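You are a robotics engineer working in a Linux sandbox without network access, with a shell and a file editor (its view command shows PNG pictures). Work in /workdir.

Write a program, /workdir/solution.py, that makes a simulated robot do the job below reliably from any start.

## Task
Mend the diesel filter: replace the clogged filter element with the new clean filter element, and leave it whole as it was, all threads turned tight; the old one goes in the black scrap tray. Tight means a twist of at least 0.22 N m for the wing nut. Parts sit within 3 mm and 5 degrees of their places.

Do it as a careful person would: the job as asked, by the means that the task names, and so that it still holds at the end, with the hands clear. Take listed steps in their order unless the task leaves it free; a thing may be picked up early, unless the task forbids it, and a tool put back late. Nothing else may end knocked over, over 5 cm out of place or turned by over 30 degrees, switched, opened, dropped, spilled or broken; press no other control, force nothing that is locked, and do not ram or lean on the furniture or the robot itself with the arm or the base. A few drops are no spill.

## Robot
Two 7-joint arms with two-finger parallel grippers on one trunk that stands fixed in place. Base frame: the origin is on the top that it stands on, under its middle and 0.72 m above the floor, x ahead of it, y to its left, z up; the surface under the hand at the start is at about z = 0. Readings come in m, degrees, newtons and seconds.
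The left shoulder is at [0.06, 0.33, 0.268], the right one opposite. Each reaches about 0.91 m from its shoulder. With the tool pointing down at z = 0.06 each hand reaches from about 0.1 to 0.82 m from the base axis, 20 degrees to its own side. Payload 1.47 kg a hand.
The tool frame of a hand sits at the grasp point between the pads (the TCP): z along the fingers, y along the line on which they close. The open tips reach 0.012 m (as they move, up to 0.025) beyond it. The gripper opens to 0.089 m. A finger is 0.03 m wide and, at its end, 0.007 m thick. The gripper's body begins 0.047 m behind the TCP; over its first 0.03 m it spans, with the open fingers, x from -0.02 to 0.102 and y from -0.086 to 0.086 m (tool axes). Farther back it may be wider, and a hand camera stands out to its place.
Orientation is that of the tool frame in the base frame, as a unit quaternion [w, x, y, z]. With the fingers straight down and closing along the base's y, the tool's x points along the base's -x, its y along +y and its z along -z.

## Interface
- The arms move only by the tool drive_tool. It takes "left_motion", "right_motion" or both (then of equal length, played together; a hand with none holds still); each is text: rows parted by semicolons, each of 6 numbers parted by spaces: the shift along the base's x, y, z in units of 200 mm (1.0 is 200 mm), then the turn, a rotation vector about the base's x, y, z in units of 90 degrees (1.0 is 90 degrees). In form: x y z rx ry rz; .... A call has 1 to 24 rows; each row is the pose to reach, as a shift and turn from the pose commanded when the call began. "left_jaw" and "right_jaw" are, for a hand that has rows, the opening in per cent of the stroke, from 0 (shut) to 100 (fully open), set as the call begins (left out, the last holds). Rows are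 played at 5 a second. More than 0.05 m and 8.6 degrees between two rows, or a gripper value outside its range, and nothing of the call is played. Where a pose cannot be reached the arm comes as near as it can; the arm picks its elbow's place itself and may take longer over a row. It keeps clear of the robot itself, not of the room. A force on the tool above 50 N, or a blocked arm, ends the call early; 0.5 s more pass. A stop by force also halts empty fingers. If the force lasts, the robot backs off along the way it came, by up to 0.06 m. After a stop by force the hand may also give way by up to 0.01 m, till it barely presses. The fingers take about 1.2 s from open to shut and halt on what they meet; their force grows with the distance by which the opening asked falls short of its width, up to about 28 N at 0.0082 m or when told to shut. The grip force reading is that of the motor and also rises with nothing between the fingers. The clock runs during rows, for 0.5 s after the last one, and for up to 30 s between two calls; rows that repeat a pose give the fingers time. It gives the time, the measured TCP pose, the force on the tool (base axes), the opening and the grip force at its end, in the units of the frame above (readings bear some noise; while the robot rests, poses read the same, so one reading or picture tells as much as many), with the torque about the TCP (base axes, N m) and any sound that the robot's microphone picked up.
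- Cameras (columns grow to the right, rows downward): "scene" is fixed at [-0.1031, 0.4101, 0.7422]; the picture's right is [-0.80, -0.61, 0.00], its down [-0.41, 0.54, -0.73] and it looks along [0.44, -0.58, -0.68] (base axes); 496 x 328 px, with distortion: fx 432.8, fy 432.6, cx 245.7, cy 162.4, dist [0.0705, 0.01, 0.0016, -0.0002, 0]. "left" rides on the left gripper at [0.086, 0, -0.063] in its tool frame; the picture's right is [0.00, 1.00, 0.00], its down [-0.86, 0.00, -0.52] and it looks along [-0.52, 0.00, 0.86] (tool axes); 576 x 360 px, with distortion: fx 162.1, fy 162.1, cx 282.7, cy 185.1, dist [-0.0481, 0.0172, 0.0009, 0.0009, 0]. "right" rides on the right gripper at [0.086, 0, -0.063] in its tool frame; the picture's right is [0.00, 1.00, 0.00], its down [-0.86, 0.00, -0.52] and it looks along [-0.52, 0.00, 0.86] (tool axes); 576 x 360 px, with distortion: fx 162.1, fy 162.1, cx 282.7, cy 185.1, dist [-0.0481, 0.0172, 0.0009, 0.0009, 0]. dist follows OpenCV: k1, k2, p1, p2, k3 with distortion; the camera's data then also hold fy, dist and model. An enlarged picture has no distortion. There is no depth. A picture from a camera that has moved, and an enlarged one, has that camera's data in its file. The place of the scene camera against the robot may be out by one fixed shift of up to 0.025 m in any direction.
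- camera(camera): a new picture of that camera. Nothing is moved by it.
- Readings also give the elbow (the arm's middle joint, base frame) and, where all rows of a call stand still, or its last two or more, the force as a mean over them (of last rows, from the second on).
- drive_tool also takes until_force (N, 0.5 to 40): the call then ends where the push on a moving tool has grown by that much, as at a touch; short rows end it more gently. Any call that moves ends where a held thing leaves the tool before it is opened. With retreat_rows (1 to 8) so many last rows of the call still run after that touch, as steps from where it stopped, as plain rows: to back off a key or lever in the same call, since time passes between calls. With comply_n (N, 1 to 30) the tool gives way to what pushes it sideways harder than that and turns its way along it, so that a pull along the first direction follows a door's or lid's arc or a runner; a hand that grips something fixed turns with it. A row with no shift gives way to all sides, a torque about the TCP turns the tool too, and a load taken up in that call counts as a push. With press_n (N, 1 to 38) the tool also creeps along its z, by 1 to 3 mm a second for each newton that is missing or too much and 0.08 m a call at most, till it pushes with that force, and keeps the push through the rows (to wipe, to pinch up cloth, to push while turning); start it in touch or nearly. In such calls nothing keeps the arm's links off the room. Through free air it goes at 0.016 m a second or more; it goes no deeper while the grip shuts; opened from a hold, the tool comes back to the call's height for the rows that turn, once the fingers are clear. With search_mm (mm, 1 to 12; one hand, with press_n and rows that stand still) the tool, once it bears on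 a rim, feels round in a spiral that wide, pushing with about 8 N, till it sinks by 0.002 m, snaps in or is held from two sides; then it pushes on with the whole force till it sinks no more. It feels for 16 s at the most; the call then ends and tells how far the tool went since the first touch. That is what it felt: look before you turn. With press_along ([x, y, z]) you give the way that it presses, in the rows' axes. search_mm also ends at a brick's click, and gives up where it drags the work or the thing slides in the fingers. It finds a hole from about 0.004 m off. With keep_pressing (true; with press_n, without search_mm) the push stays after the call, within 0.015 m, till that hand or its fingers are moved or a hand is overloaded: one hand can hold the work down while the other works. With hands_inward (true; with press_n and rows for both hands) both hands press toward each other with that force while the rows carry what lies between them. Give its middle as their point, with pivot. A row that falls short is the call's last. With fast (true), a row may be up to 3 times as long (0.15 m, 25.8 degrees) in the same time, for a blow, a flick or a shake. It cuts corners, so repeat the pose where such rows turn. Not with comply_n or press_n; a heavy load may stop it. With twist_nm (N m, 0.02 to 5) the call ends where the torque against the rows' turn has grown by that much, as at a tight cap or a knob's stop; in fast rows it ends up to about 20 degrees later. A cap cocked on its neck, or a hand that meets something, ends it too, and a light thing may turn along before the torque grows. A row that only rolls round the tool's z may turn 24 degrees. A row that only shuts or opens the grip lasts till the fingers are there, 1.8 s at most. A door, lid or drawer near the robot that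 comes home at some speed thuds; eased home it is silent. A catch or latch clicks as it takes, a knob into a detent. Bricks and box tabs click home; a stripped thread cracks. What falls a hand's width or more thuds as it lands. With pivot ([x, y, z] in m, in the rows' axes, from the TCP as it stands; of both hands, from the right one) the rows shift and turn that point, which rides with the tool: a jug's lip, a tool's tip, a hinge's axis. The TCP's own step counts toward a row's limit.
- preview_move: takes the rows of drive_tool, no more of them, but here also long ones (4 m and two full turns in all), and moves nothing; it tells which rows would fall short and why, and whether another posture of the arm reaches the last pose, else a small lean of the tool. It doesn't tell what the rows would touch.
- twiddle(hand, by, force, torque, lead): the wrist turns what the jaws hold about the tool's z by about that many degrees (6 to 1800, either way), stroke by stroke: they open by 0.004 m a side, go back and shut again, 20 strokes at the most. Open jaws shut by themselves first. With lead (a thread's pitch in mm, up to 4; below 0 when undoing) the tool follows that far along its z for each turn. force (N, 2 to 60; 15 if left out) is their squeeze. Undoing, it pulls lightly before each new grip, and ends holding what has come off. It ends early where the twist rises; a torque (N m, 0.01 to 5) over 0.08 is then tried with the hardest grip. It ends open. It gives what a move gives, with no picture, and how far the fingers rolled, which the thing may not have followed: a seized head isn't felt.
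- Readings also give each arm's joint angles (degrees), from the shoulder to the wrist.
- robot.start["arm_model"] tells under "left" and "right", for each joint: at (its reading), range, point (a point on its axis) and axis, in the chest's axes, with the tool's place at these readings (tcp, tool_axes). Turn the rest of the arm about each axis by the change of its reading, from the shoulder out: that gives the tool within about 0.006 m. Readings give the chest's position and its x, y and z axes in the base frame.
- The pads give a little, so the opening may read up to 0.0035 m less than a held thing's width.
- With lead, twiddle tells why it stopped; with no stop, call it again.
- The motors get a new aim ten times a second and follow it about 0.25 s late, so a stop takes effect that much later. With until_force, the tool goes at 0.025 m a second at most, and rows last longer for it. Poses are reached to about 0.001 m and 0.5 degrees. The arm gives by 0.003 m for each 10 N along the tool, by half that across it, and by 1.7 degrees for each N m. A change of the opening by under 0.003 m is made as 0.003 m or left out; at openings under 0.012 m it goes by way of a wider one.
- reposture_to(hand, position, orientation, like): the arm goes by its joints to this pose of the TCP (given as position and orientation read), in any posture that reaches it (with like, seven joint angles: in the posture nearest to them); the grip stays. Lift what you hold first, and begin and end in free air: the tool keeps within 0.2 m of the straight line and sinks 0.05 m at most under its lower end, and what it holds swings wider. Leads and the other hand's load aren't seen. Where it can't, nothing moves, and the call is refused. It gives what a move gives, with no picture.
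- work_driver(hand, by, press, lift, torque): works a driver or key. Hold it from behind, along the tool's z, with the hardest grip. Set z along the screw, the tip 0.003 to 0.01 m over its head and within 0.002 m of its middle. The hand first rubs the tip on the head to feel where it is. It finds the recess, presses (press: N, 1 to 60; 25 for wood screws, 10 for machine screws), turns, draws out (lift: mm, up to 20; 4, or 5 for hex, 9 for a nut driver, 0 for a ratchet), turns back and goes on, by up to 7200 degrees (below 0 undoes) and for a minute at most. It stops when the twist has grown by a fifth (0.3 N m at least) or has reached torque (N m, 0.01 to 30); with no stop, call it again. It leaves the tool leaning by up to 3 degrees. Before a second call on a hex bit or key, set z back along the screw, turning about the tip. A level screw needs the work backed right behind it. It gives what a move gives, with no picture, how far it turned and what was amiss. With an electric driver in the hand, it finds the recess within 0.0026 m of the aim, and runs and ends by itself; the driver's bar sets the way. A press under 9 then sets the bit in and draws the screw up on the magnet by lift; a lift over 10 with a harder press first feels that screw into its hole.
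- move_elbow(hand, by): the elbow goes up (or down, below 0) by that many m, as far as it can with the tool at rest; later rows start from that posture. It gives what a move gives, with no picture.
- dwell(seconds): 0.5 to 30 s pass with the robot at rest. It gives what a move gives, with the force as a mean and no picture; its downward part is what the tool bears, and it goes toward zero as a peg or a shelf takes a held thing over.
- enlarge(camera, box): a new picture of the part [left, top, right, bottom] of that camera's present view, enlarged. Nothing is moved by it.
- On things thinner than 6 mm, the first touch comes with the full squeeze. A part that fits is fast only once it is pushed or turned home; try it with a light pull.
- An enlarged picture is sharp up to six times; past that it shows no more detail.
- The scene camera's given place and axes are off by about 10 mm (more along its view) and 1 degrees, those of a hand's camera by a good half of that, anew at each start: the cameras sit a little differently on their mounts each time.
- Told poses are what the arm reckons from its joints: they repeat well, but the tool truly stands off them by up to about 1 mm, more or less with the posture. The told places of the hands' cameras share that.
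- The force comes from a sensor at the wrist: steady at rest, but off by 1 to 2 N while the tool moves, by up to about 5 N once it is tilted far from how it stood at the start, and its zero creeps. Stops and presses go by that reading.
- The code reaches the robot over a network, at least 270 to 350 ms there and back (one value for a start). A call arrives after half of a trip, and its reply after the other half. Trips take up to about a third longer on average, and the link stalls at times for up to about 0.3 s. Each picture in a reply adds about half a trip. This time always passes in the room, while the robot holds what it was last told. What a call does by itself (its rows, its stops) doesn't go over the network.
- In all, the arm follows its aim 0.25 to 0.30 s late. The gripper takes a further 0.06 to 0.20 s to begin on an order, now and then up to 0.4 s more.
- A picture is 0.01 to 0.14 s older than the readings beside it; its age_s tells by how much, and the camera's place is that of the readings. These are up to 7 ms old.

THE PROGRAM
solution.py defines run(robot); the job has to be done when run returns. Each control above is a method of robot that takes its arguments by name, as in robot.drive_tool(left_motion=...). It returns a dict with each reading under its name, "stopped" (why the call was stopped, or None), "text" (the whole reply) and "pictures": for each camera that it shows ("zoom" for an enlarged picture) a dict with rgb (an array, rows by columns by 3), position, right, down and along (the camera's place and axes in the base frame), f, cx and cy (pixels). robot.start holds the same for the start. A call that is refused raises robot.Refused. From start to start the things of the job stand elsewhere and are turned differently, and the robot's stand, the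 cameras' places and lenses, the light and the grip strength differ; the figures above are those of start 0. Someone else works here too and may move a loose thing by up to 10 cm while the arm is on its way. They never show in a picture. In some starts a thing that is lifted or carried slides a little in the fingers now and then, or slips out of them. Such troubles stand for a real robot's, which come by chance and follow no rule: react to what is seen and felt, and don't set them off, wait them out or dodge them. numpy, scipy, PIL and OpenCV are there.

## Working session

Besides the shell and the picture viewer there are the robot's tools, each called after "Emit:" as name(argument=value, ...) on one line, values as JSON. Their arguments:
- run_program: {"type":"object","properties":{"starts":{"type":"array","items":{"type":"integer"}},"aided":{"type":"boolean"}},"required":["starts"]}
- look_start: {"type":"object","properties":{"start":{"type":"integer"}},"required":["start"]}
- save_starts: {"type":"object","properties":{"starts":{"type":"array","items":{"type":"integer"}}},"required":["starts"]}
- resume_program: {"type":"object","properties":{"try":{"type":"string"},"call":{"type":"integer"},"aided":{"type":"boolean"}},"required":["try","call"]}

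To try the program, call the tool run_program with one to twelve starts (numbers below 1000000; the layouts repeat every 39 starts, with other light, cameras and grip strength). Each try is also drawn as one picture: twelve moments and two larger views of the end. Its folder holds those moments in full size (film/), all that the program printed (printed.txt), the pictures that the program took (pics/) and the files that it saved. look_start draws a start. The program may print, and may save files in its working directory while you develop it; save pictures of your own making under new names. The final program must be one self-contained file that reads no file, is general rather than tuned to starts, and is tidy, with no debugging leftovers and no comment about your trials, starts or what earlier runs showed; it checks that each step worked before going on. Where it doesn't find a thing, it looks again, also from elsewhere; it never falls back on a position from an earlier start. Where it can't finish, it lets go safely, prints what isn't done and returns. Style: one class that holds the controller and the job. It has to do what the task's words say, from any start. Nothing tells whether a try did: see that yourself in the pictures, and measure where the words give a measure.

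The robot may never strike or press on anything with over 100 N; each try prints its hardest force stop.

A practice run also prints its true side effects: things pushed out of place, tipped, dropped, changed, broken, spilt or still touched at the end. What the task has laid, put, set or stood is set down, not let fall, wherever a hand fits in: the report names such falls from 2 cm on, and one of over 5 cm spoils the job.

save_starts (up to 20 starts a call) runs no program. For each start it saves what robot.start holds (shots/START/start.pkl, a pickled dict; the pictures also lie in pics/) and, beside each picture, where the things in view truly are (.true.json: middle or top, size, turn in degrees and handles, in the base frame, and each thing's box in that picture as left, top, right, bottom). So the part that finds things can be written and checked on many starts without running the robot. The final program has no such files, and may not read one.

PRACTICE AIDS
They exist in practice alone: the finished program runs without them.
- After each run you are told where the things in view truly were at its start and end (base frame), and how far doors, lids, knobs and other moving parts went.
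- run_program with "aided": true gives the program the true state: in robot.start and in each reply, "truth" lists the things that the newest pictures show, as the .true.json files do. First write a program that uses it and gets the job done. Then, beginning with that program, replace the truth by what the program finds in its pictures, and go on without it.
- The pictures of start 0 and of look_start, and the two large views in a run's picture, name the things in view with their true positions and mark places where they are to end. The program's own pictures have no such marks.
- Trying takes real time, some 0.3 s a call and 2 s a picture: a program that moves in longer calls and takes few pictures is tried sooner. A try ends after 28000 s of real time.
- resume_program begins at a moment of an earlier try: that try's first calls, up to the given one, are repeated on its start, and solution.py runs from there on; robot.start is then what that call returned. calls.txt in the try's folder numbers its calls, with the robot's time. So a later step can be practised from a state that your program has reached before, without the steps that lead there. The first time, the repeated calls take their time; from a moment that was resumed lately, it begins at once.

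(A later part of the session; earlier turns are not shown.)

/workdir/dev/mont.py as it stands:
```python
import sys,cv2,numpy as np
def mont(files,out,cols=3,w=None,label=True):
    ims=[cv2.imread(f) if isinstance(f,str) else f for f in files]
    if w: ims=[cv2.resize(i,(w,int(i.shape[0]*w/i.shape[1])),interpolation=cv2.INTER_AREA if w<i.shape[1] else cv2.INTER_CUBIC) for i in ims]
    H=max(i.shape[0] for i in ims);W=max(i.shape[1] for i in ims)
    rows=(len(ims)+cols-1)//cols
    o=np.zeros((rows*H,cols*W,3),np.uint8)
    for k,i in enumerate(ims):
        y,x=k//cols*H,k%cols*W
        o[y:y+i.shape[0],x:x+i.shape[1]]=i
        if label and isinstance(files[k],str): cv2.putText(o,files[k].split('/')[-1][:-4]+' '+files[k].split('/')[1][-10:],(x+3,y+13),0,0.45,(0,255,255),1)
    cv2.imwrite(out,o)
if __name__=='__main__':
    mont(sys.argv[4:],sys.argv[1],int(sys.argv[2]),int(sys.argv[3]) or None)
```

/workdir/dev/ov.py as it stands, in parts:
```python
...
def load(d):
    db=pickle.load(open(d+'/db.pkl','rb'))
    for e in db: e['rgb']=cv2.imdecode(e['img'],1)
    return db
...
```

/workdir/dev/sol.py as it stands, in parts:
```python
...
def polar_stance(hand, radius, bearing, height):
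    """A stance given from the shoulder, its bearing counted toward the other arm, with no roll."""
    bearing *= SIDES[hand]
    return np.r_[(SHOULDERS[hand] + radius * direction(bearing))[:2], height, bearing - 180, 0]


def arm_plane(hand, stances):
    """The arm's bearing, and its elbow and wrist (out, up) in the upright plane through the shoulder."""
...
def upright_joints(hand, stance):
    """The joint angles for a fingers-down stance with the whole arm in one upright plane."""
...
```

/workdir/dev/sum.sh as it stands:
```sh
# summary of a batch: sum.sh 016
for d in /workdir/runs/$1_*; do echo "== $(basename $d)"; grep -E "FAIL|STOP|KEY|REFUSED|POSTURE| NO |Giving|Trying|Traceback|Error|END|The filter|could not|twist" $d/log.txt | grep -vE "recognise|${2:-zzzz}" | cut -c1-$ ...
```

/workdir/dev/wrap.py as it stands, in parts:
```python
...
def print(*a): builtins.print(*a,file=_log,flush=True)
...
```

```bash
cd /workdir && ls runs/022_start15; cat runs/022_start15/printed.txt | head -30; grep -E "DROP|LIES|RECOVERED|END" runs/022_*/log.txt | sed 's/runs\///; s/\/log.txt//' | cut -c1-170
```

```text
calls.txt
db.pkl
film
film.png
log.txt
pics
printed.txt
solution.py
state.pkl
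022_start0: 332 #180 DROP nut 2 [400.0 -10.0 0.0] -25
022_start0: 334 #183 LIES nut ([0.302, -0.084, 0.009], 90, 35.0, '[105.7 -86.2 9.0]')
022_start0:    s.attempt(s.fetch,name); s.say('RECOVERED')
022_start0:END real 1006 cpu 76 elbow-wall 0.199 right pick_up 276 elbow-dev 0.103 right set_down 218
022_start10: 430 #213 DROP cup 0 [179.6 -35.9 0.0] 0
022_start10: 434 #216 LIES cup ([0.319, 0.047, 0.014], 122, 152.0, '[141.2 88.6 14.0]')
022_start10:    s.attempt(s.fetch,name); s.say('RECOVERED')
022_start10:END real 660 cpu 24 elbow-wall 0.148 right calibrate_camera 23 elbow-dev 0.141 right set_down 169
022_start15: 410 #220 DROP cup 1 [247.8 40.0 0.0] 3.4440675779285668
022_start15: 413 #223 LIES cup ([0.262, 0.046, 0.008], 180, 146.0, '[90.6 51.6 8.0]')
022_start15:    s.attempt(s.fetch,name); s.say('RECOVERED')
022_start15:END real 710 cpu 30 elbow-wall 0.115 right set_down 244 elbow-dev 0.305 right set_down 251
022_start16:  97 #58 DROP new 2 [460.0 -140.0 0.0] 25
022_start16: 100 #61 LIES new ([0.47, -0.127, 0.038], 0, -139.0, '[179.1 127.5 38.0]')
022_start16: 133 #79 RECOVERED
022_start16: 143 #83 DROP new 1 [329.8 -240.8 0.0] 8.746323779455377
022_start16: 146 #86 LIES new ([0.44, -0.345, 0.027], 90, -80.0, '[149.1 -90.5 27.0]')
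022_start16:    s.attempt(s.fetch,name); s.say('RECOVERED')
022_start16:END real 140 cpu 10 elbow-wall 0.372 right calibrate_camera 37 elbow-dev 0.13 right calibrate_camera 37
022_start21: 457 #242 DROP new 0 [184.7 -15.8 0.0] 0
022_start21: 460 #245 LIES new ([0.319, 0.118, 0.027], 90, 111.0, '[138.6 138.0 27.0]')
022_start21:    s.attempt(s.fetch,name); s.say('RECOVERED')
022_start21:END real 651 cpu 24 elbow-wall 0.205 right set_in_tray 218 elbow-dev 0.117 right set_down 195
022_start29: 441 #226 DROP old 0 [223.4 50.4 0.0] 0
022_start29: 445 #229 LIES old ([0.283, -0.09, 0.027], 90, 29.0, '[61.5 -146.1 27.0]')
022_start29:    s.attempt(s.take_off,'old'); s.say('RECOVERED'); s.pick_up('old')
022_start29:END real 860 cpu 68 elbow-wall 0.237 right set_in_tray 204 elbow-dev 0.084 right take_off 364
022_start3: 320 #170 DROP nut 0 [197.7 -36.1 0.0] 0
022_start3: 324 #173 LIES nut None
022_start3: 408 #218 RECOVERED
022_start3: 418 #222 DROP nut 1 [223.2 -90.9 0.0] 4.79051298140834
022_start3: 421 #225 LIES nut ([0.293, -0.12, 0.009], 90, 110.0, '[97.7 -88.9 9.0]')
022_start3:    s.attempt(s.fetch,name); s.say('RECOVERED')
022_start3:END real 691 cpu 47 elbow-wall 0.203 right unscrew_nut 42 elbow-dev 0.084 right calibrate_camera 26
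022_start36: 476 #239 DROP old 2 [420.0 40.0 0.0] 25
022_start36: 479 #242 LIES old ([0.381, 0.024, 0.038], 0, 40.0, '[121.9 107.7 38.0]')
022_start36: 529 #267 RECOVERED
022_start36: 558 #283 DROP old 1 [320.7 -49.2 0.0] 5.35426553082305
022_start36: 561 #286 LIES old ([0.395, 0.015, 0.027], 90, 167.0, '[135.9 98.7 27.0]')
022_start36:    s.attempt(s.take_off,'old'); s.say('RECOVERED'); s.pick_up('old')
022_start36:END real 980 cpu 60 elbow-wall 0.492 right calibrate_camera 37 elbow-dev 0.091 right take_off 339
022_start4: 327 #174 DROP nut 1 [184.9 80.2 0.0] 9.762437057077042
022_start4: 330 #177 LIES nut ([0.301, 0.118, 0.009], 90, 139.0, '[139.3 104.6 9.0]')
022_start4:    s.attempt(s.fetch,name); s.say('RECOVERED')
022_start4:END real 780 cpu 92 elbow-wall 0.238 right calibrate_camera 22 elbow-dev 0.074 right unscrew_nut 146
022_start5: 370 #201 DROP lid 2 [400.0 -150.0 0.0] 25
022_start5: 373 #204 LIES lid ([0.464, 0.075, 0.036], 93, -110.0, '[267.7 213.8 36.0]')
022_start5:    s.attempt(s.fetch,name); s.say('RECOVERED')
022_start5:END real 555 cpu 21 elbow-wall 0.215 right calibrate_camera 28 elbow-dev 0.162 right unscrew_nut 64
022_start7:END real 559 cpu 19 elbow-wall 0.309 right unscrew_nut 165 elbow-dev 0.125 right back_off 160
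022_start8: 416 #203 DROP cup 2 [420.0 20.0 0.0] 25
022_start8: 419 #206 LIES cup ([0.42, 0.007, 0.008], 0, -48.0, '[224.8 -67.5 8.0]')
022_start8: 457 #225 RECOVERED
022_start8: 466 #229 DROP cup 0 [198.3 79.7 0.0] 0
022_start8: 470 #232 LIES cup ([0.301, 0.241, 0.014], 122, -38.0, '[105.8 166.5 14.0]')
022_start8:    s.attempt(s.fetch,name); s.say('RECOVERED')
022_start8:END real 734 cpu 24 elbow-wall 0.095 right back_off 280 elbow-dev 0.305 right set_down 258
```

```bash
cd /workdir && sed -n '/LIES/,$p' runs/022_start4/log.txt | grep -v KEY | cut -c1-175 | head -90
```

```text
 330 #177 LIES nut ([0.301, 0.118, 0.009], 90, 139.0, '[139.3 104.6 9.0]')
 330 #177 put_on nut
 336 #181    fit[31] nut NO s=0.09 c=0.23 [161.7 13.4 139.7] y-115 t0 err=[-139.3 -104.6 142.2] tilt=90
 336 #181    fit[31] nut NO s=0.18 c=0.19 [167.9 15.3 154.7] y83 t5 err=[-133.9 -103.4 157.2] tilt=90
 343 #184  recognise nut
 343 #185     fit[33] nut NO s=0.13 c=0.57 [364.3 101.4 0.0] y68 t0 err=[63.3 -16.6 2.5] tilt=90
 343 #185     fit[33] nut ok s=0.36 c=0.97 [372.7 117.5 9.0] y-87 t90 err=[60.2 -1.0 -0.0] tilt=90
 343 #185     fit[33] nut ok s=0.36 c=0.99 [327.6 146.1 14.1] y19 t123 err=[29.7 18.9 -1.2] tilt=90
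 343 #185  choose nut {'right': (35, 35), 'left': (35, 35)}
 343 #185    easiest right [351.9 116.6 27.1] roll -126 tilt -15 merit -43
 343 #185    easiest left [351.9 116.6 27.1] roll 141 tilt -15 merit -44
 343 #185  use right
 343 #185  pick_up nut
 343 #185     easiest right [351.9 116.6 27.1] roll -126 tilt -15 merit -41
 356 #189     fit[34] nut NO s=0.31 c=0.00 [377.1 115.6 -9.2] y-0 t11 err=[82.8 -5.6 -6.9] tilt=90
 356 #189     fit[34] nut NO s=0.38 c=0.00 [368.3 86.9 9.0] y167 t90 err=[78.9 -22.9 -0.0] tilt=90
 356 #189     fit[34] nut NO s=0.11 c=0.02 [350.5 129.4 14.1] y-132 t123 err=[51.3 15.0 -1.2] tilt=90
 356 #189   FAIL pick_up the wing nut is not where it was p=[338.9 115.4 82.3] yaw=2 roll=-124 tilt=-15 F=[ 0.3 -1.   4.9] Tz=0.01 gap=72.0 j3=6
Trying again: the wing nut is not where it was.
 356 #189 back_off
 362 #191 put_on nut
 370 #195    fit[35] nut NO s=0.09 c=0.23 [161.7 13.4 138.7] y-114 t0 err=[-130.3 -107.6 141.2] tilt=90
 370 #195    fit[35] nut NO s=0.11 c=0.20 [165.6 10.8 149.0] y88 t4 err=[-125.9 -110.8 151.5] tilt=90
 377 #198  recognise nut
 377 #199     fit[37] nut NO s=0.15 c=0.54 [311.0 110.0 0.0] y71 t0 err=[19.0 -11.0 2.5] tilt=90
 377 #199     fit[37] nut NO s=0.29 c=0.96 [369.6 134.0 9.0] y-90 t90 err=[66.1 13.0 -0.0] tilt=90
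 377 #199     fit[37] nut NO s=0.30 c=0.99 [324.3 163.6 14.1] y19 t123 err=[35.5 33.5 -1.2] tilt=90
 382 #201  recognise nut
 382 #202     fit[39] nut NO s=0.24 c=0.93 [343.3 104.0 0.0] y149 t0 err=[51.3 -17.0 2.5] tilt=90
 382 #202     fit[39] nut NO s=0.12 c=1.01 [351.6 75.3 9.0] y-153 t90 err=[54.4 -35.5 -0.0] tilt=90
 382 #202     fit[39] nut NO s=0.19 c=0.87 [309.5 114.4 14.1] y73 t123 err=[26.7 -9.4 -1.2] tilt=90
 382 #203     fit[40] nut NO s=0.59 c=0.22 [520.2 -81.1 0.0] y48 t0 err=[228.2 -202.1 2.5] tilt=90
 382 #203     fit[40] nut NO s=0.30 c=0.04 [507.1 -105.7 9.0] y32 t90 err=[221.2 -236.5 -0.0] tilt=90
 382 #203     fit[40] nut NO s=0.18 c=0.17 [497.5 -122.1 14.1] y98 t123 err=[215.1 -241.8 -1.2] tilt=90
 382 #204     fit[41] nut NO s=0.15 c=0.03 [-48.5 115.7 0.0] y26 t0 err=[-340.5 -5.3 2.5] tilt=90
 382 #204     fit[41] nut NO s=0.31 c=0.01 [-72.8 104.9 9.0] y-180 t90 err=[-364.9 -4.6 -0.0] tilt=90
 382 #204     fit[41] nut NO s=0.25 c=0.06 [-53.7 137.2 14.1] y-43 t123 err=[-352.2 9.0 -1.2] tilt=90
 382 #205     fit[42] nut NO s=0.15 c=0.00 [108.9 -12.0 0.0] y103 t0 err=[-183.1 -133.0 2.5] tilt=90
 382 #205     fit[42] nut ok s=0.36 c=0.36 [83.6 -13.7 9.0] y21 t90 err=[-204.3 -145.5 -0.0] tilt=90
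 382 #205     fit[42] nut NO s=0.33 c=0.19 [85.0 -42.1 14.1] y124 t123 err=[-199.0 -157.8 -1.2] tilt=90
 382 #205  choose nut {'right': (35, 35), 'left': (35, 35)}
 382 #205    easiest right [91.1 -33.2 27.1] roll 153 tilt -15 merit -1046
 382 #205    easiest left [91.1 -33.2 27.1] roll -16 tilt -15 merit -39
 382 #205  use left
 404 #210  calibrate_camera
 410 #213   elbow [ 64.8 -29.1   6.  132.1   2.6  76.7  -2.8]
 438 #232     mount [-4.0 -4.6 11.8 2.5 -1.2 3.4] score 0.64 err=[-0.0 -0.2 -0.0] tilt=0
 438 #232  pick_up nut
 438 #232     easiest left [91.1 -33.2 27.1] roll -16 tilt -15 merit -39
 447 #236     fit[49] nut NO s=0.17 c=0.42 [105.6 -4.8 0.0] y-4 t0 err=[-186.4 -125.8 2.5] tilt=90
 447 #236     fit[49] nut NO s=0.14 c=0.70 [67.8 -8.4 9.0] y72 t90 err=[-213.3 -132.9 -0.0] tilt=90
 447 #236     fit[49] nut NO s=0.26 c=0.42 [84.9 -4.7 14.1] y73 t123 err=[-197.9 -128.5 -1.2] tilt=90
 447 #236   FAIL pick_up the wing nut is not where it was p=[96.6 -46.7 79.7] yaw=-249 roll=-15 tilt=-15 F=[-0.7 -0.1 -0.5] Tz=-0.02 gap=68.8 j3=19
Trying again: the wing nut is not where it was.
 447 #236 back_off
 454 #238 put_on nut
 458 #242    fit[50] nut NO s=0.10 c=0.23 [162.0 13.8 138.8] y117 t0 err=[-130.0 -107.2 141.3] tilt=90
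 458 #242    fit[50] nut NO s=0.16 c=0.18 [165.6 17.2 143.1] y121 t3 err=[-126.1 -103.2 145.6] tilt=90
 466 #245  recognise nut
 466 #246     fit[52] nut NO s=0.14 c=0.50 [306.9 109.7 0.0] y57 t0 err=[14.9 -11.3 2.5] tilt=90
 466 #246     fit[52] nut NO s=0.33 c=0.93 [369.7 131.8 9.0] y-88 t90 err=[66.2 10.4 -0.0] tilt=90
 466 #246     fit[52] nut NO s=0.27 c=0.99 [320.3 163.1 14.1] y27 t123 err=[32.7 33.5 -1.2] tilt=90
 466 #247     fit[53] nut NO s=0.09 c=0.02 [143.3 352.7 0.0] y22 t0 err=[-148.7 231.7 2.5] tilt=90
 466 #247     fit[53] nut NO s=0.10 c=0.02 [150.1 337.4 9.0] y-151 t90 err=[-147.5 226.4 -0.0] tilt=90
 466 #247     fit[53] nut NO s=0.06 c=0.00 [139.7 361.8 14.1] y29 t123 err=[-147.7 232.3 -1.2] tilt=90
 473 #249  recognise nut
 473 #250     fit[55] nut NO s=0.25 c=0.96 [344.8 104.9 0.0] y168 t0 err=[52.8 -16.1 2.5] tilt=90
 473 #250     fit[55] nut NO s=0.12 c=1.00 [360.4 78.2 9.0] y-138 t90 err=[60.8 -34.2 -0.0] tilt=90
 473 #250     fit[55] nut NO s=0.17 c=0.86 [311.2 114.9 14.1] y71 t123 err=[28.3 -9.2 -1.2] tilt=90
 473 #251     fit[56] nut NO s=0.22 c=0.09 [510.8 -110.7 0.0] y44 t0 err=[218.8 -231.7 2.5] tilt=90
 473 #251     fit[56] nut NO s=0.32 c=0.02 [508.1 -106.3 9.0] y33 t90 err=[222.3 -237.0 -0.0] tilt=90
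 473 #251     fit[56] nut NO s=0.17 c=0.51 [492.0 -126.4 14.1] y94 t123 err=[209.6 -246.8 -1.2] tilt=90
 473 #252     fit[57] nut NO s=0.18 c=0.03 [-62.2 118.3 0.0] y21 t0 err=[-354.2 -2.7 2.5] tilt=90
 473 #252     fit[57] nut NO s=0.33 c=0.01 [-71.9 109.3 9.0] y179 t90 err=[-363.8 -0.2 -0.0] tilt=90
 473 #252     fit[57] nut NO s=0.25 c=0.05 [-52.7 114.9 14.1] y-138 t123 err=[-351.1 1.1 -1.2] tilt=90
 473 #253     fit[58] nut NO s=0.03 c=0.00 [43.4 539.2 0.0] y168 t0 err=[-248.6 418.2 2.5] tilt=90
 473 #253     fit[58] nut NO s=0.02 c=0.00 [28.7 542.2 9.0] y-105 t90 err=[-274.5 424.1 -0.0] tilt=90
 473 #253     fit[58] nut NO s=0.03 c=0.00 [20.6 566.6 14.1] y-15 t123 err=[-273.9 436.3 -1.2] tilt=90
 485 #255  recognise nut
 485 #256     fit[60] nut NO s=0.15 c=0.57 [309.8 124.1 0.0] y69 t0 err=[17.8 3.1 2.5] tilt=90
 485 #256     fit[60] nut NO s=0.35 c=0.97 [371.0 148.1 9.0] y-91 t90 err=[67.5 27.3 -0.0] tilt=90
 485 #256     fit[60] nut NO s=0.27 c=0.99 [314.5 165.9 14.1] y53 t123 err=[30.2 39.1 -1.2] tilt=90
 485 #257     fit[61] nut NO s=0.15 c=0.87 [502.5 -81.0 0.0] y65 t0 err=[210.5 -202.0 2.5] tilt=90
 485 #257     fit[61] nut NO s=0.31 c=0.12 [513.9 -120.6 9.0] y-179 t90 err=[221.7 -230.1 -0.0] tilt=90
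 485 #257     fit[61] nut NO s=0.16 c=0.09 [506.0 -95.7 14.1] y78 t123 err=[223.4 -218.7 -1.2] tilt=90
 493 #260  recognise nut
 493 #261     fit[63] nut NO s=0.16 c=0.05 [168.5 44.9 0.0] y149 t0 err=[-123.5 -76.1 2.5] tilt=90
 493 #261     fit[63] nut NO s=0.33 c=0.06 [178.4 48.2 9.0] y-35 t90 err=[-120.3 -82.2 -0.0] tilt=90
 493 #261     fit[63] nut NO s=0.13 c=0.03 [156.1 52.2 14.1] y-56 t123 err=[-143.9 -74.2 -1.2] tilt=90
 493 #262     fit[64] nut NO s=0.20 c=0.29 [105.5 26.7 0.0] y48 t0 err=[-186.5 -94.3 2.5] tilt=90
```

```bash
cd /workdir && python3 dev/ov.py 022_start4:32,33,38,39
```

```text
(no output)
```

View /workdir/dev/m.png

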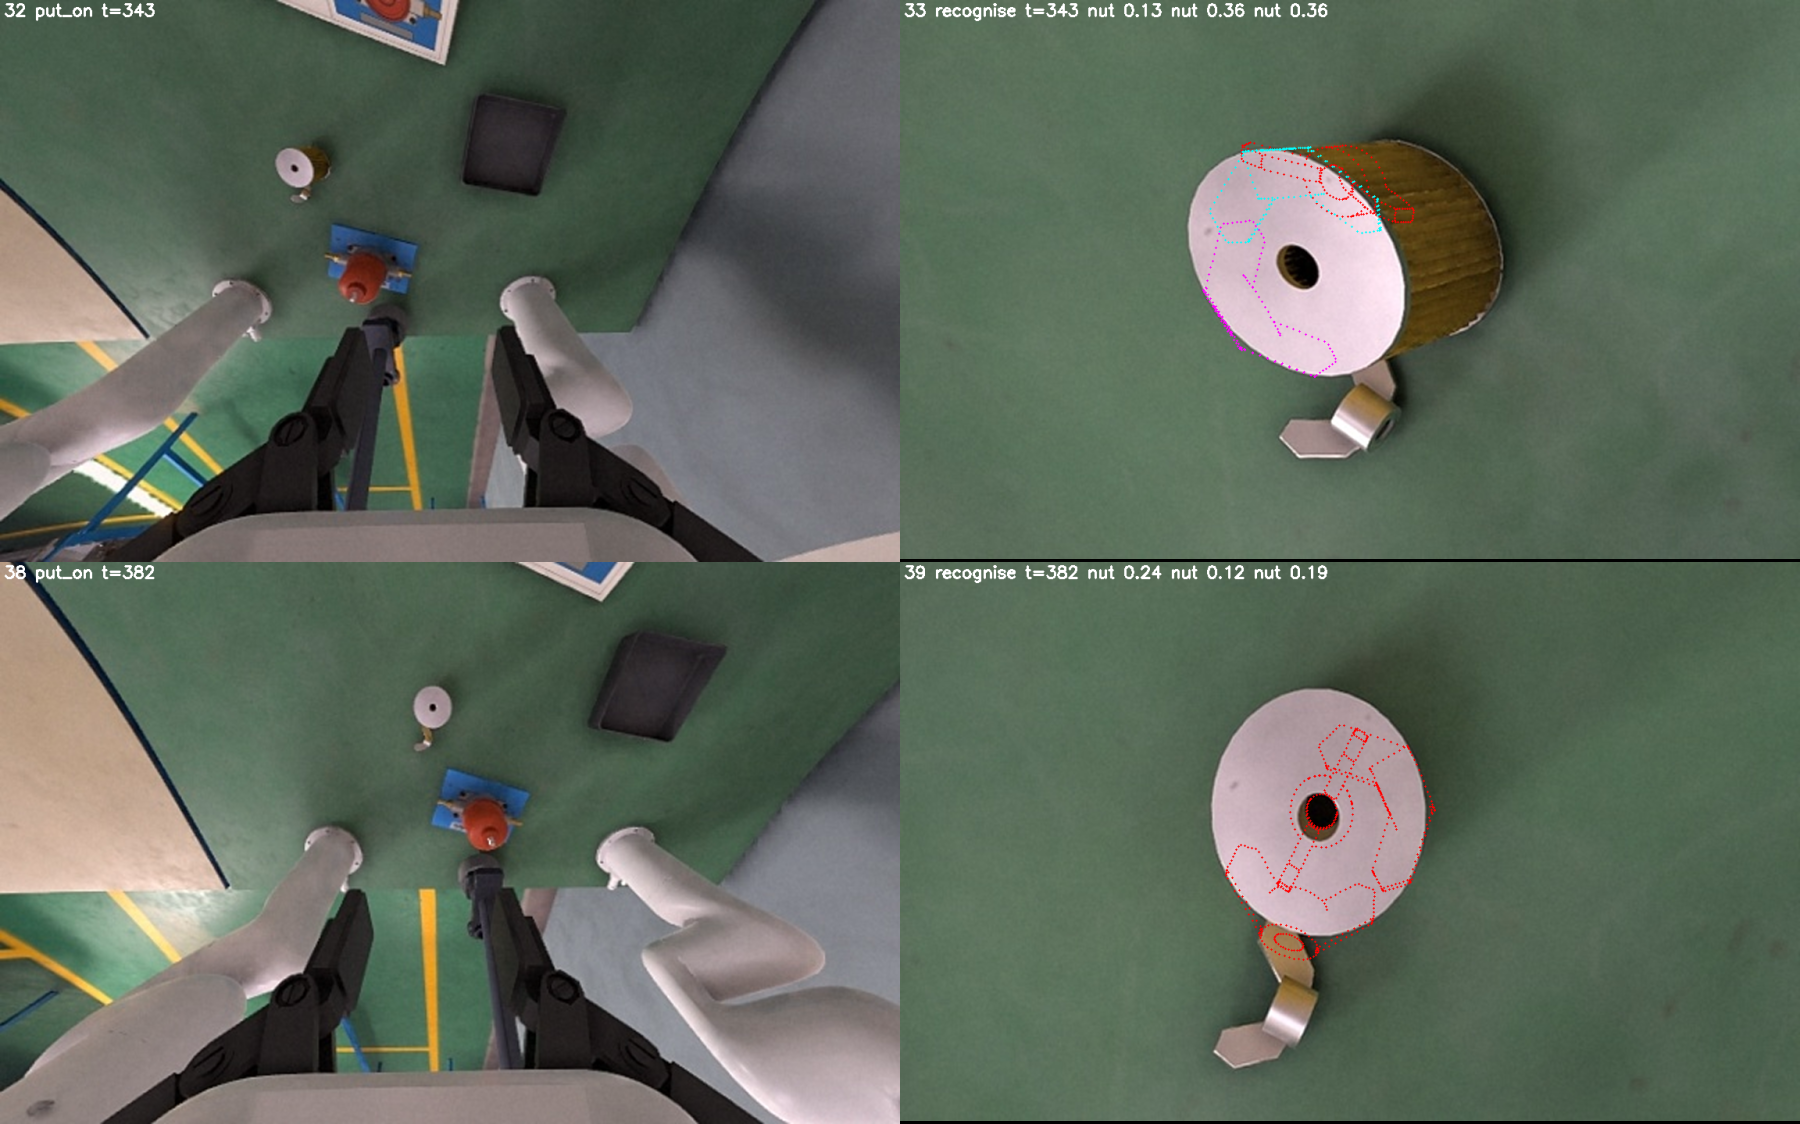

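```bash
cd /workdir && sed -n '/LIES/,$p' runs/022_start0/log.txt | grep -vE "KEY|NO s=|easiest|choose|use " | cut -c1-165 | head -75
```

```text
 334 #183 LIES nut ([0.302, -0.084, 0.009], 90, 35.0, '[105.7 -86.2 9.0]')
 334 #183 put_on nut
 349 #190  recognise nut
 349 #192     fit[35] nut ok s=0.53 c=0.71 [295.5 -74.3 9.0] y36 t90 err=[0.3 0.5 -0.0] tilt=90
 349 #192     fit[35] nut ok s=0.55 c=0.71 [297.5 -73.8 18.8] y36 t102 err=[1.4 0.6 7.5] tilt=90
 349 #192  pick_up nut
 359 #195     fit[36] nut ok s=0.54 c=0.56 [295.1 -74.9 9.0] y36 t90 err=[-0.2 -0.3 -0.0] tilt=90
 366 #197     feel 3 to z 27.1 free p=[308.1 -91.7 27.1] yaw=-234 roll=98 tilt=-15 F=[ 0.4 -0.1  0.3] Tz=0.02 gap=69.2 j3=6
 370 #199     shut p=[309.5 -90.7 31.7] yaw=-234 roll=98 tilt=-15 F=[-0.1 -1.3  9.4] Tz=0.00 gap=31.3 j3=6
 370 #199   FAIL pick_up the fingers have missed their hold p=[309.5 -90.7 31.7] yaw=-234 roll=98 tilt=-15 F=[-0.1 -1.3  9.4] Tz=0.00 gap=31.3 j3=6
Trying again: the fingers have missed their hold.
 370 #199 back_off
 375 #201 put_on nut
 375 #201  pick_up nut
 380 #205     fit[37] nut ok s=0.56 c=0.68 [302.7 -94.1 14.1] y81 t123 err=[-0.8 0.4 -0.2] tilt=122
 388 #209     fit[38] nut ok s=0.44 c=0.68 [302.9 -94.2 14.1] y81 t123 err=[-0.6 0.3 -0.2] tilt=122
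 395 #211     feel 3 to z 27.1 free p=[321.3 -97.1 26.4] yaw=-189 roll=51 tilt=-15 F=[0.5 0.  0.3] Tz=0.00 gap=69.2 j3=3
 401 #215     shut p=[322.5 -96.4 27.5] yaw=-189 roll=51 tilt=-15 F=[0.4 0.2 0.5] Tz=0.01 gap=46.0 j3=2
 402 #216  set_aside
 402 #216   set_down
 410 #219    elbow [  0.6 -10.6  43.9 166.8  -0.4 -38.9   8.4]
 413 #221    elbow [ 38.   21.    9.8 162.8   8.6 -64.   -3.5]
 417 #222      feel 6 to z 49.1 free p=[392.8 -14.3 48.8] yaw=-140 roll=3 tilt=60 F=[0.4 0.  0.2] Tz=0.05 gap=46.0 j3=8
 419 #223      feel 2.5 to z 21.1 TOUCH p=[393.2 -13.8 28.7] yaw=-140 roll=4 tilt=60 F=[0.5 0.3 0.3] Tz=0.02 gap=46.0 j3=8
 423 #226      fit[39] nut ok s=0.50 c=0.71 [409.7 0.4 14.1] y129 t123 err=[0.2 0.5 -0.2] tilt=122
 423 #226  pick_up nut
 433 #230     fit[40] nut ok s=0.52 c=0.70 [409.9 0.0 14.1] y130 t123 err=[0.4 0.2 -0.2] tilt=122
 440 #232     feel 3 to z 27.1 free p=[424.9 12.8 27.2] yaw=-140 roll=4 tilt=-15 F=[ 0.6 -0.2  0. ] Tz=0.00 gap=69.7 j3=14
 442 #233     shut p=[425.0 12.7 27.2] yaw=-140 roll=4 tilt=-15 F=[ 0.7 -0.1  0.3] Tz=-0.01 gap=46.0 j3=14
 444 #234  set_aside
 444 #234   set_down
 456 #238      feel 6 to z 49.1 free p=[394.6 -14.8 48.6] yaw=-140 roll=3 tilt=60 F=[ 0.3 -0.1  0.3] Tz=0.04 gap=46.0 j3=7
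 458 #239      feel 2.5 to z 21.1 TOUCH p=[394.5 -13.8 29.1] yaw=-140 roll=4 tilt=60 F=[ 0.5 -0.4  0.6] Tz=0.05 gap=46.0 j3=6
 462 #242      fit[41] nut ok s=0.47 c=0.71 [411.9 0.6 14.1] y130 t123 err=[0.2 -0.1 -0.2] tilt=122
 462 #242  pick_up nut
 472 #246     fit[42] nut ok s=0.50 c=0.70 [411.4 0.0 14.1] y130 t123 err=[-0.3 -0.7 -0.2] tilt=122
 479 #248     feel 3 to z 27.1 free p=[426.4 12.7 26.8] yaw=-139 roll=2 tilt=-15 F=[ 0.8 -0.1  0.1] Tz=-0.02 gap=69.7 j3=15
 481 #249     shut p=[426.6 12.7 27.2] yaw=-139 roll=2 tilt=-15 F=[ 0.5 -0.5  0.1] Tz=-0.02 gap=46.0 j3=15
 483 #250  set_aside
 483 #250   set_down
 495 #254      feel 6 to z 49.3 free p=[394.9 -14.8 49.7] yaw=-140 roll=3 tilt=60 F=[ 0.5 -0.4  0.1] Tz=0.09 gap=46.0 j3=6
 498 #255      feel 2.5 to z 21.3 TOUCH p=[394.3 -15.0 27.8] yaw=-140 roll=3 tilt=60 F=[ 0.7 -0.3  0.1] Tz=0.11 gap=46.0 j3=6
 501 #258      fit[43] nut ok s=0.48 c=0.71 [411.2 -1.2 14.1] y129 t123 err=[-0.3 -0.1 -0.2] tilt=122
 501 #258  pick_up nut
 512 #262     fit[44] nut ok s=0.51 c=0.70 [411.0 -1.7 14.1] y130 t123 err=[-0.6 -0.5 -0.2] tilt=122
 518 #264     feel 3 to z 27.1 free p=[425.9 11.5 27.1] yaw=-140 roll=3 tilt=-15 F=[ 0.7 -0.2  0.1] Tz=-0.02 gap=69.7 j3=14
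 522 #266     shut p=[426.0 10.4 27.3] yaw=-140 roll=3 tilt=-15 F=[ 0.5 -0.2  0.1] Tz=0.01 gap=46.0 j3=14
 524 #267  set_aside
 524 #267   set_down
 536 #271      feel 6 to z 48.6 free p=[394.1 -15.3 48.3] yaw=-140 roll=4 tilt=60 F=[ 0.3 -0.3  0.1] Tz=0.08 gap=46.0 j3=5
 539 #272      feel 2.5 to z 20.6 TOUCH p=[394.8 -15.4 28.0] yaw=-140 roll=3 tilt=60 F=[ 0.2 -0.5  0.3] Tz=0.06 gap=46.0 j3=4
 542 #275      fit[45] nut ok s=0.48 c=0.71 [412.4 -0.6 14.1] y130 t123 err=[-0.2 -0.4 -0.2] tilt=122
 542 #275  pick_up nut
 552 #279     fit[46] nut ok s=0.52 c=0.70 [412.8 -0.4 14.1] y130 t123 err=[0.2 -0.2 -0.2] tilt=122
 559 #281     feel 3 to z 27.1 free p=[427.6 12.0 26.9] yaw=-140 roll=3 tilt=-15 F=[ 0.5 -0.3 -0.2] Tz=-0.01 gap=69.7 j3=14
 561 #282     shut p=[427.7 12.1 27.3] yaw=-140 roll=3 tilt=-15 F=[ 0.4 -0.5 -0.1] Tz=-0.02 gap=46.0 j3=14
 563 #283  set_aside
 563 #283   set_down
 575 #287      feel 6 to z 48.9 free p=[394.5 -15.2 49.6] yaw=-140 roll=3 tilt=60 F=[ 0.2 -0.5  0.1] Tz=0.07 gap=46.0 j3=6
 578 #288      feel 2.5 to z 20.9 TOUCH p=[394.7 -15.1 28.6] yaw=-140 roll=4 tilt=60 F=[ 0.1 -0.5  0. ] Tz=0.08 gap=46.0 j3=6
 581 #291      fit[47] nut ok s=0.50 c=0.72 [411.8 -0.1 14.1] y123 t123 err=[-0.1 0.2 -0.2] tilt=122
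 581 #291  pick_up nut
 592 #295     fit[48] nut ok s=0.51 c=0.70 [411.8 -0.2 14.1] y123 t123 err=[-0.2 0.1 -0.2] tilt=122
 598 #297     feel 3 to z 27.1 free p=[428.8 11.2 28.3] yaw=-147 roll=9 tilt=-15 F=[ 0.6 -0.6  0. ] Tz=-0.03 gap=69.7 j3=18
 602 #299     shut p=[427.7 10.1 27.1] yaw=-147 roll=10 tilt=-15 F=[ 0.7 -0.4  0.3] Tz=-0.02 gap=46.0 j3=18
 603 #300  set_aside
 603 #300   set_down
 616 #304      feel 6 to z 48.3 free p=[393.9 -14.8 48.3] yaw=-140 roll=3 tilt=60 F=[ 0.7 -0.5  0. ] Tz=0.11 gap=46.0 j3=4
 618 #305      feel 2.5 to z 20.3 TOUCH p=[394.0 -14.5 28.0] yaw=-140 roll=3 tilt=60 F=[ 0.4 -0.6  0.2] Tz=0.11 gap=46.0 j3=3
 622 #308      fit[49] nut ok s=0.47 c=0.70 [411.3 0.6 14.1] y131 t123 err=[-0.4 -0.1 -0.2] tilt=122
 622 #308  pick_up nut
 632 #312     fit[50] nut ok s=0.51 c=0.70 [410.9 0.2 14.1] y131 t123 err=[-0.8 -0.4 -0.2] tilt=122
 639 #314     feel 3 to z 27.1 free p=[426.0 13.5 27.5] yaw=-139 roll=2 tilt=-15 F=[ 0.6 -0.6 -0.2] Tz=-0.02 gap=69.7 j3=18
 644 #318     shut p=[425.5 13.2 27.2] yaw=-139 roll=2 tilt=-15 F=[ 0.3 -0.5  0.2] Tz=-0.01 gap=46.0 j3=18
 646 #319  set_aside
```

```bash
cd /workdir && sed -n '/LIES/,$p' runs/022_start15/log.txt | grep -vE "KEY|NO s=|choose|use " | cut -c1-175 | head -42; echo; sed -n '/ 470 .*LIES/,$p' runs/022_start8/log.txt | grep -vE "KEY|NO s=|choose|use " | cut -c1-175 | head -32
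```

```text
 413 #223 LIES cup ([0.262, 0.046, 0.008], 180, 146.0, '[90.6 51.6 8.0]')
 413 #223 put_on cup
 425 #230  recognise cup
 425 #232     fit[45] cup ok s=0.41 c=0.74 [258.6 50.9 0.0] y0 t0 err=[-3.4 4.9 0.0] tilt=180
 425 #232     fit[45] cup ok s=0.84 c=0.71 [263.8 43.6 18.9] y-55 t124 err=[-2.0 3.1 6.4] tilt=180
 425 #232     fit[45] cup ok s=0.85 c=0.72 [262.2 45.9 16.0] y180 t180 err=[0.2 -0.1 0.0] tilt=180
 425 #232    easiest right [265.5 47.8 27.1] roll 31 tilt -15 merit -18
 425 #232    easiest left [265.1 43.5 27.1] roll -14 tilt -15 merit -19
 425 #232  pick_up cup
 425 #232     easiest right [265.5 47.8 27.1] roll 31 tilt -15 merit -18
 433 #235     fit[46] cup ok s=0.61 c=0.97 [262.5 46.3 16.0] y-179 t180 err=[0.5 0.3 0.0] tilt=180
 438 #237     feel 3 to z 27.1 free p=[265.2 47.6 27.3] yaw=-150 roll=31 tilt=-15 F=[-0.8  0.5  0. ] Tz=0.03 gap=64.8 j3=14
 444 #241     shut p=[267.3 49.4 29.0] yaw=-150 roll=31 tilt=-15 F=[ 0.6 -0.9  6.2] Tz=0.04 gap=38.7 j3=14
 446 #242  set_aside
 446 #242     easiest right [474.3 -239.5 29.2] roll -48 tilt 60 merit 6
 446 #242   set_down
 452 #244    STOP stopped in row 12 (right hand): the arm was blocked (forearm on something outside); the commanded pose is now the measured one
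 452 #244    FAIL set_down stopped in row 12 (right hand): the arm was blocked (forearm on something outside); the commanded pose is now the measured one p=[470.4 -231.8 217.1
Trying again: stopped in row 12 (right hand): the arm was blocked (forearm on something outside); the commanded pose is now the measured one.
 452 #244 back_off
 454 #245  elbow [  22.7  -21.1  -26.4  152.6   75.1   42.  -120.6]
 455 #246 put_on cup
 455 #246  set_aside
 455 #246     easiest right [459.5 -193.6 29.2] roll -1 tilt 60 merit 3
 455 #246   set_down
 460 #249    elbow [ -24.1  -12.6   46.   159.   173.9   30.6 -166.5]
 464 #250      feel 6 to z 49.2 free p=[458.9 -193.9 48.4] yaw=-160 roll=-1 tilt=60 F=[-0.4  0.7 -1.5] Tz=-0.14 gap=38.0 j3=111
 467 #251    FAIL set_down the arm could not follow its way p=[460.2 -194.0 36.6] yaw=-160 roll=-2 tilt=60 F=[-0.5  0.5 -1.2] Tz=-0.12 gap=38.0 j3=112
Trying again: the arm could not follow its way.
 467 #251 back_off
 468 #252  elbow [ -78.9  -37.9  112.5  158.6  175.2   50.3 -138.4]
 471 #253 put_on cup
 471 #253  set_aside
 471 #253     easiest right [379.5 -93.6 29.2] roll 16 tilt 60 merit 2
 471 #253   set_down
 474 #255    elbow [  9.2 -40.8  20.4 158.6  69.8   2.9 -56.1]
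 479 #257    elbow [ 33.6 -48.8   1.3 162.8 -59.1  13.7  66.3]
 483 #259    elbow [  77.9  -16.5  -36.9  165.  -140.7   40.1  150.3]
 487 #260      feel 6 to z 49.2 free p=[379.1 -94.3 49.1] yaw=-160 roll=17 tilt=60 F=[-0.8  0.3 -1.2] Tz=-0.11 gap=38.0 j3=-27
 489 #261      feel 2.5 to z 21.2 TOUCH p=[379.5 -92.8 31.4] yaw=-160 roll=17 tilt=60 F=[0.  0.3 0.2] Tz=-0.12 gap=38.0 j3=2
 492 #264      fit[47] cup ok s=0.40 c=0.87 [411.5 -83.4 18.9] y-178 t124 err=[5.1 -0.1 6.4] tilt=180
 492 #264      fit[47] cup ok s=0.70 c=0.98 [414.5 -83.5 16.0] y-179 t180 err=[1.5 -0.5 0.0] tilt=180

 470 #232 LIES cup ([0.301, 0.241, 0.014], 122, -38.0, '[105.8 166.5 14.0]')
 470 #232 put_on cup
 483 #239  recognise cup
 483 #240     fit[45] cup ok s=0.64 c=0.93 [307.5 236.8 18.9] y-5 t124 err=[-0.1 -3.6 0.4] tilt=122
 483 #240    easiest right [302.4 237.3 27.1] roll -108 tilt -15 merit 15
 483 #240    easiest left [302.4 237.3 27.1] roll 164 tilt -15 merit -1032
 483 #240  pick_up cup
 483 #240     easiest right [302.4 237.3 27.1] roll -108 tilt -15 merit 15
 499 #245   elbow [ 59.7  35.8  15.7  94.4 -31.   51.6 -82.8]
 499 #246     fit[46] cup ok s=0.59 c=0.81 [307.6 239.5 18.9] y-7 t124 err=[0.0 -0.7 0.4] tilt=122
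 505 #248     feel 3 to z 27.1 free p=[302.5 240.0 26.2] yaw=-7 roll=-106 tilt=-15 F=[-0.5  0.  -0.1] Tz=-0.01 gap=65.7 j3=12
 508 #250     shut p=[302.3 240.6 27.6] yaw=-7 roll=-106 tilt=-15 F=[-0.3  0.4  0. ] Tz=-0.03 gap=39.6 j3=12
 510 #251  set_aside
 510 #251     easiest right [414.9 15.2 22.7] roll 4 tilt 60 merit -0
 510 #251   set_down
 519 #254    elbow [ -11.6  -14.9   58.6  139.   173.6   10.6 -159.9]
 522 #256    elbow [ -53.5  -24.2  103.7  144.3  175.1   29.1 -149.6]
 526 #257      feel 6 to z 42.7 free p=[414.5 15.3 42.7] yaw=-140 roll=4 tilt=60 F=[-0.1 -0.1 -0.6] Tz=-0.01 gap=39.6 j3=114
 529 #258    FAIL set_down the arm could not follow its way p=[415.1 15.5 29.5] yaw=-140 roll=4 tilt=60 F=[-0.4 -0.1 -0.6] Tz=-0.04 gap=39.6 j3=115
Trying again: the arm could not follow its way.
 529 #258 back_off
 530 #259  elbow [ -52.5  -62.8  114.9  143.2  175.1   41.9 -112.1]
 533 #260 put_on cup
 533 #260  set_aside
 533 #260     easiest right [393.3 -398.0 22.7] roll 8 tilt 60 merit -7
 533 #260   set_down
 537 #262    elbow [ 15.2 -22.9  40.3 139.4 100.5  -3.9 -81. ]
 542 #264    elbow [ 19.1 -45.1   4.2 156.7 114.6 -37.5 -92.9]
 545 #265    FAIL set_down the arm could not follow its way p=[393.4 -398.9 154.1] yaw=-200 roll=8 tilt=60 F=[-0.4  0.1 -0.7] Tz=0.00 gap=39.6 j3=55
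Trying again: the arm could not follow its way.
 545 #265 back_off
 547 #266  elbow [ -42.3  -45.2   54.6  170.1  174.8   13.1 -134. ]
```

```bash
cd /workdir && cat > dev/t11.py <<'E'
import sys; sys.path.insert(0,'/workdir/dev')
from sol import *
np.set_printoptions(precision=0,suppress=True,linewidth=200)
for tilt in (40,58):
  print('tilt',tilt)
  for r in (0.3,0.35,0.4,0.45,0.5,0.55,0.6,0.65,0.7):
    o=[]
    for z in (0.03,0.07,0.12,0.2):
        s=polar_stance('right',r,40,z); s[4]=tilt
        j=upright_joints('right',s); j[5]-=tilt
        o.append('j2 %4.0f j4 %4.0f j6 %4.0f sp %.2f'%(j[1],j[3],j[5],np.linalg.norm(arm_plane('right',s)[2])))
    print(r,' | '.join(o))
E
python3 dev/t11.py
```

```text
tilt 40
0.3 j2   26 j4 -178 j6  292 sp 0.13 | j2    1 j4  188 j6  -48 sp 0.10 | j2  -39 j4  192 j6  -13 sp 0.08 | j2  -71 j4  186 j6   25 sp 0.11
0.35 j2   22 j4 -185 j6  303 sp 0.17 | j2    4 j4  179 j6  -43 sp 0.15 | j2  -19 j4  181 j6  -22 sp 0.13 | j2  -46 j4  178 j6    8 sp 0.15
0.4 j2   22 j4  167 j6  -49 sp 0.21 | j2    8 j4  170 j6  -38 sp 0.19 | j2   -8 j4  172 j6  -23 sp 0.18 | j2  -30 j4  169 j6    1 sp 0.20
0.45 j2   24 j4  158 j6  -42 sp 0.25 | j2   13 j4  161 j6  -34 sp 0.24 | j2   -0 j4  162 j6  -22 sp 0.23 | j2  -18 j4  160 j6   -2 sp 0.24
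0.5 j2   27 j4  149 j6  -36 sp 0.30 | j2   18 j4  151 j6  -29 sp 0.29 | j2    7 j4  152 j6  -19 sp 0.28 | j2   -8 j4  150 j6   -3 sp 0.29
0.55 j2   31 j4  139 j6  -30 sp 0.35 | j2   23 j4  141 j6  -24 sp 0.34 | j2   14 j4  142 j6  -16 sp 0.33 | j2    1 j4  140 j6   -2 sp 0.34
0.6 j2   35 j4  128 j6  -24 sp 0.40 | j2   28 j4  130 j6  -19 sp 0.39 | j2   20 j4  131 j6  -12 sp 0.38 | j2    9 j4  130 j6    1 sp 0.39
0.65 j2   40 j4  117 j6  -17 sp 0.44 | j2   34 j4  119 j6  -13 sp 0.44 | j2   27 j4  120 j6   -7 sp 0.43 | j2   18 j4  118 j6    4 sp 0.44
0.7 j2   46 j4  104 j6  -11 sp 0.49 | j2   41 j4  106 j6   -7 sp 0.49 | j2   34 j4  107 j6   -2 sp 0.48 | j2   26 j4  106 j6    9 sp 0.49
tilt 58
0.3 j2   62 j4 -188 j6  248 sp 0.18 | j2   49 j4 -180 j6  254 sp 0.14 | j2   22 j4 -171 j6  271 sp 0.10 | j2  -98 j4  203 j6   17 sp 0.05
0.35 j2   52 j4 -191 j6  262 sp 0.20 | j2   38 j4 -185 j6  269 sp 0.17 | j2   15 j4 -178 j6  285 sp 0.13 | j2  -33 j4  188 j6  -32 sp 0.10
0.4 j2   46 j4 -197 j6  273 sp 0.23 | j2   34 j4 -192 j6  280 sp 0.20 | j2   15 j4  174 j6  -67 sp 0.17 | j2  -17 j4  178 j6  -39 sp 0.15
0.45 j2   43 j4 -204 j6  283 sp 0.26 | j2   32 j4 -199 j6  289 sp 0.24 | j2   17 j4  165 j6  -61 sp 0.22 | j2   -7 j4  168 j6  -39 sp 0.20
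0.5 j2   43 j4  148 j6  -69 sp 0.30 | j2   33 j4  152 j6  -63 sp 0.28 | j2   21 j4  156 j6  -55 sp 0.26 | j2    1 j4  159 j6  -38 sp 0.25
0.55 j2   44 j4  139 j6  -61 sp 0.35 | j2   35 j4  143 j6  -56 sp 0.33 | j2   25 j4  146 j6  -49 sp 0.31 | j2    8 j4  149 j6  -35 sp 0.30
0.6 j2   46 j4  130 j6  -54 sp 0.39 | j2   39 j4  133 j6  -50 sp 0.37 | j2   29 j4  136 j6  -43 sp 0.36 | j2   15 j4  138 j6  -31 sp 0.35
0.65 j2   50 j4  119 j6  -47 sp 0.44 | j2   43 j4  122 j6  -43 sp 0.42 | j2   34 j4  125 j6  -38 sp 0.41 | j2   22 j4  127 j6  -27 sp 0.40
0.7 j2   54 j4  107 j6  -40 sp 0.48 | j2   48 j4  111 j6  -36 sp 0.47 | j2   40 j4  114 j6  -32 sp 0.46 | j2   29 j4  115 j6  -22 sp 0.45
```

```bash
cd /workdir && python3 - <<'E'
import sys; sys.path.insert(0,'dev')
import pickle
st=pickle.load(open('shots/0/start.pkl','rb'))
print(st['arm_model']['right'])
E
sed -n '/LIES/,$p' runs/022_start10/log.txt | grep -vE "KEY|NO s=|choose|use " | cut -c1-175 | head -14; sed -n '/LIES/,$p' runs/022_start29/log.txt | grep -vE "KEY|choose|use " | cut -c1-175 | head -14
```

```text
{'at': [61.74, -24.23, -22.43, 110.66, -9.04, 91.9, -139.22], 'range': [[-175.0, 175.0], [-116.0, 118.0], [-175.0, 175.0], [-3.0, 181.0], [-175.0, 175.0], [-95.0, 178.0], [-175.0, 175.0]], 'point': [[0.06, -0.33, 0.0], [0.06, -0.33, 0.0], [0.0031, -0.4359, 0.2672], [0.0417, -0.4064, 0.2871], [0.3067, -0.1935, 0.375], [0.3067, -0.1935, 0.375], [0.3643, -0.1439, 0.278]], 'axis': [[0.0, 0.0, 1.0], [-0.8808, 0.4734, 0.0], [-0.1943, -0.3615, 0.9119], [-0.6495, 0.744, 0.1566], [0.7564, 0.6533, 0.0333], [-0.6536, 0.7568, -0.0004], [0.0003, -0.0002, -1.0]], 'slides': [False, False, False, False, False, False, False], 'tcp': [0.3643, -0.1439, 0.1282], 'tool_axes': [[-1.0, -0.0006, -0.0003], [-0.0006, 1.0, -0.0002], [0.0003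, -0.0002, -1.0]]}
 434 #216 LIES cup ([0.319, 0.047, 0.014], 122, 152.0, '[141.2 88.6 14.0]')
 434 #216 put_on cup
 447 #223  recognise cup
 447 #224     fit[39] cup ok s=0.62 c=0.95 [321.0 39.8 18.9] y-62 t124 err=[-1.2 -1.3 0.4] tilt=122
 447 #224     fit[39] cup ok s=0.64 c=0.93 [319.8 42.3 15.6] y179 t168 err=[2.0 -5.8 -6.2] tilt=122
 447 #224    easiest right [324.1 42.6 27.1] roll 45 tilt -15 merit -4
 447 #224    easiest left [324.1 42.6 27.1] roll -57 tilt -15 merit -5
 447 #224  pick_up cup
 447 #224     easiest right [324.1 42.6 27.1] roll 45 tilt -15 merit -2
 454 #227     fit[40] cup ok s=0.41 c=0.86 [323.0 39.7 18.9] y-60 t124 err=[0.7 -1.5 0.4] tilt=122
 454 #227     easiest right [320.4 44.2 27.1] roll -65 tilt -15 merit -45
 464 #231     fit[41] cup ok s=0.54 c=0.83 [321.5 41.1 18.9] y-59 t124 err=[-1.0 -0.3 0.4] tilt=122
 470 #233     feel 3 to z 27.1 TOUCH p=[318.4 48.5 35.7] yaw=-59 roll=-66 tilt=-15 F=[-0.2  0.1  0.1] Tz=0.02 gap=64.8 j3=26
 470 #233   FAIL pick_up the open fingers have met something p=[318.4 48.5 35.7] yaw=-59 roll=-66 tilt=-15 F=[-0.2  0.1  0.1] Tz=0.02 gap=64.8 j3=26
 445 #229 LIES old ([0.283, -0.09, 0.027], 90, 29.0, '[61.5 -146.1 27.0]')
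 445 #229 take_off old
 449 #232    fit[41] old NO s=0.13 c=0.11 [221.5 56.1 20.1] y70 t0 err=[-61.5 146.1 30.6] tilt=90
 449 #232    fit[41] old NO s=0.27 c=0.11 [226.2 60.7 26.4] y72 t1 err=[-56.7 151.4 36.9] tilt=90
 455 #235  recognise old
 455 #236     fit[43] old NO s=0.36 c=0.01 [405.8 -139.2 0.0] y-0 t0 err=[122.8 -49.2 10.5] tilt=90
 455 #236     fit[43] old NO s=0.27 c=0.02 [421.1 -186.8 27.0] y121 t90 err=[118.6 -64.8 0.0] tilt=90
 455 #237     fit[44] old NO s=0.81 c=0.03 [408.2 136.9 0.0] y-0 t0 err=[125.2 226.9 10.5] tilt=90
 455 #237     fit[44] old NO s=0.18 c=0.03 [431.7 121.4 27.0] y165 t90 err=[112.6 221.3 0.0] tilt=90
 455 #238     fit[45] old NO s=-0.00 c=0.01 [367.4 -319.6 0.0] y-0 t0 err=[84.4 -229.6 10.5] tilt=90
 455 #238     fit[45] old NO s=0.12 c=0.01 [362.7 -317.9 27.0] y89 t90 err=[80.5 -190.4 0.0] tilt=90
 455 #239     fit[46] old NO s=0.10 c=0.11 [95.8 312.7 0.0] y-0 t0 err=[-187.2 402.7 10.5] tilt=90
 455 #239     fit[46] old NO s=0.15 c=0.17 [61.1 283.0 27.0] y-0 t90 err=[-184.4 372.7 0.0] tilt=90
 462 #241  recognise old
```

```bash
cd /workdir && sed -n '/ 561 .*LIES/,$p' runs/022_start36/log.txt | grep -vE "KEY|choose|use " | grep -E "ok s=|FAIL|set_down|err=\[-?[0-9]\.[0-9] -?[0-9]\." | cut -c1-165 | head -20; python3 dev/ov.py 022_start29:42,47,48,49
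```

```text
 571 #293     fit[51] old ok s=0.67 c=0.91 [404.6 51.6 27.0] y-103 t90 err=[0.8 0.1 0.0] tilt=90
 580 #296     fit[52] old ok s=0.66 c=0.95 [404.0 51.6 27.0] y-103 t90 err=[0.4 0.1 0.0] tilt=90
 600 #305     fit[53] tray ok s=0.55 c=0.99 [368.7 -273.0 0.0] y106 t0 err=[-0.3 -0.0 0.0] tilt=0
 600 #305   set_down
 614 #312      fit[54] old NO s=0.33 c=0.99 [344.9 -281.1 27.0] y16 t90 err=[-6.0 -0.9 -4.0] tilt=90
 614 #312    FAIL set_down the clogged element is not where it was p=[386.2 -268.4 93.7] yaw=-165 roll=-4 tilt=-0 F=[ 0.4 -0.3  0.1] Tz=0.01 gap=73.5 j3=-2
 664 #352  FAIL take_off the clogged element is not to be seen p=[439.1 -199.7 419.5] yaw=-180 roll=19 tilt=-0 F=[ 0.6 -0.2  0.5] Tz=0.01 gap=73.5 j3=6
 698 #374     fit[94] old ok s=0.35 c=0.32 [355.8 -100.7 27.0] y-166 t90 err=[-67.6 160.6 -4.0] tilt=90
 709 #379   FAIL pick_up the clogged element is not where it was p=[318.9 -110.3 89.9] yaw=-166 roll=27 tilt=-0 F=[ 0.6 -0.3  0.4] Tz=0.02 gap=78.3 j3=28
 761 #420  FAIL take_off the clogged element is not to be seen p=[439.7 -199.7 420.0] yaw=-180 roll=19 tilt=-0 F=[ 0.8 -0.2  0.6] Tz=0.03 gap=73.5 j3=-13
 815 #460  FAIL take_off the clogged element is not to be seen p=[440.2 -200.0 419.1] yaw=-180 roll=19 tilt=0 F=[ 1.  -0.1  0.3] Tz=0.02 gap=73.5 j3=0
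```

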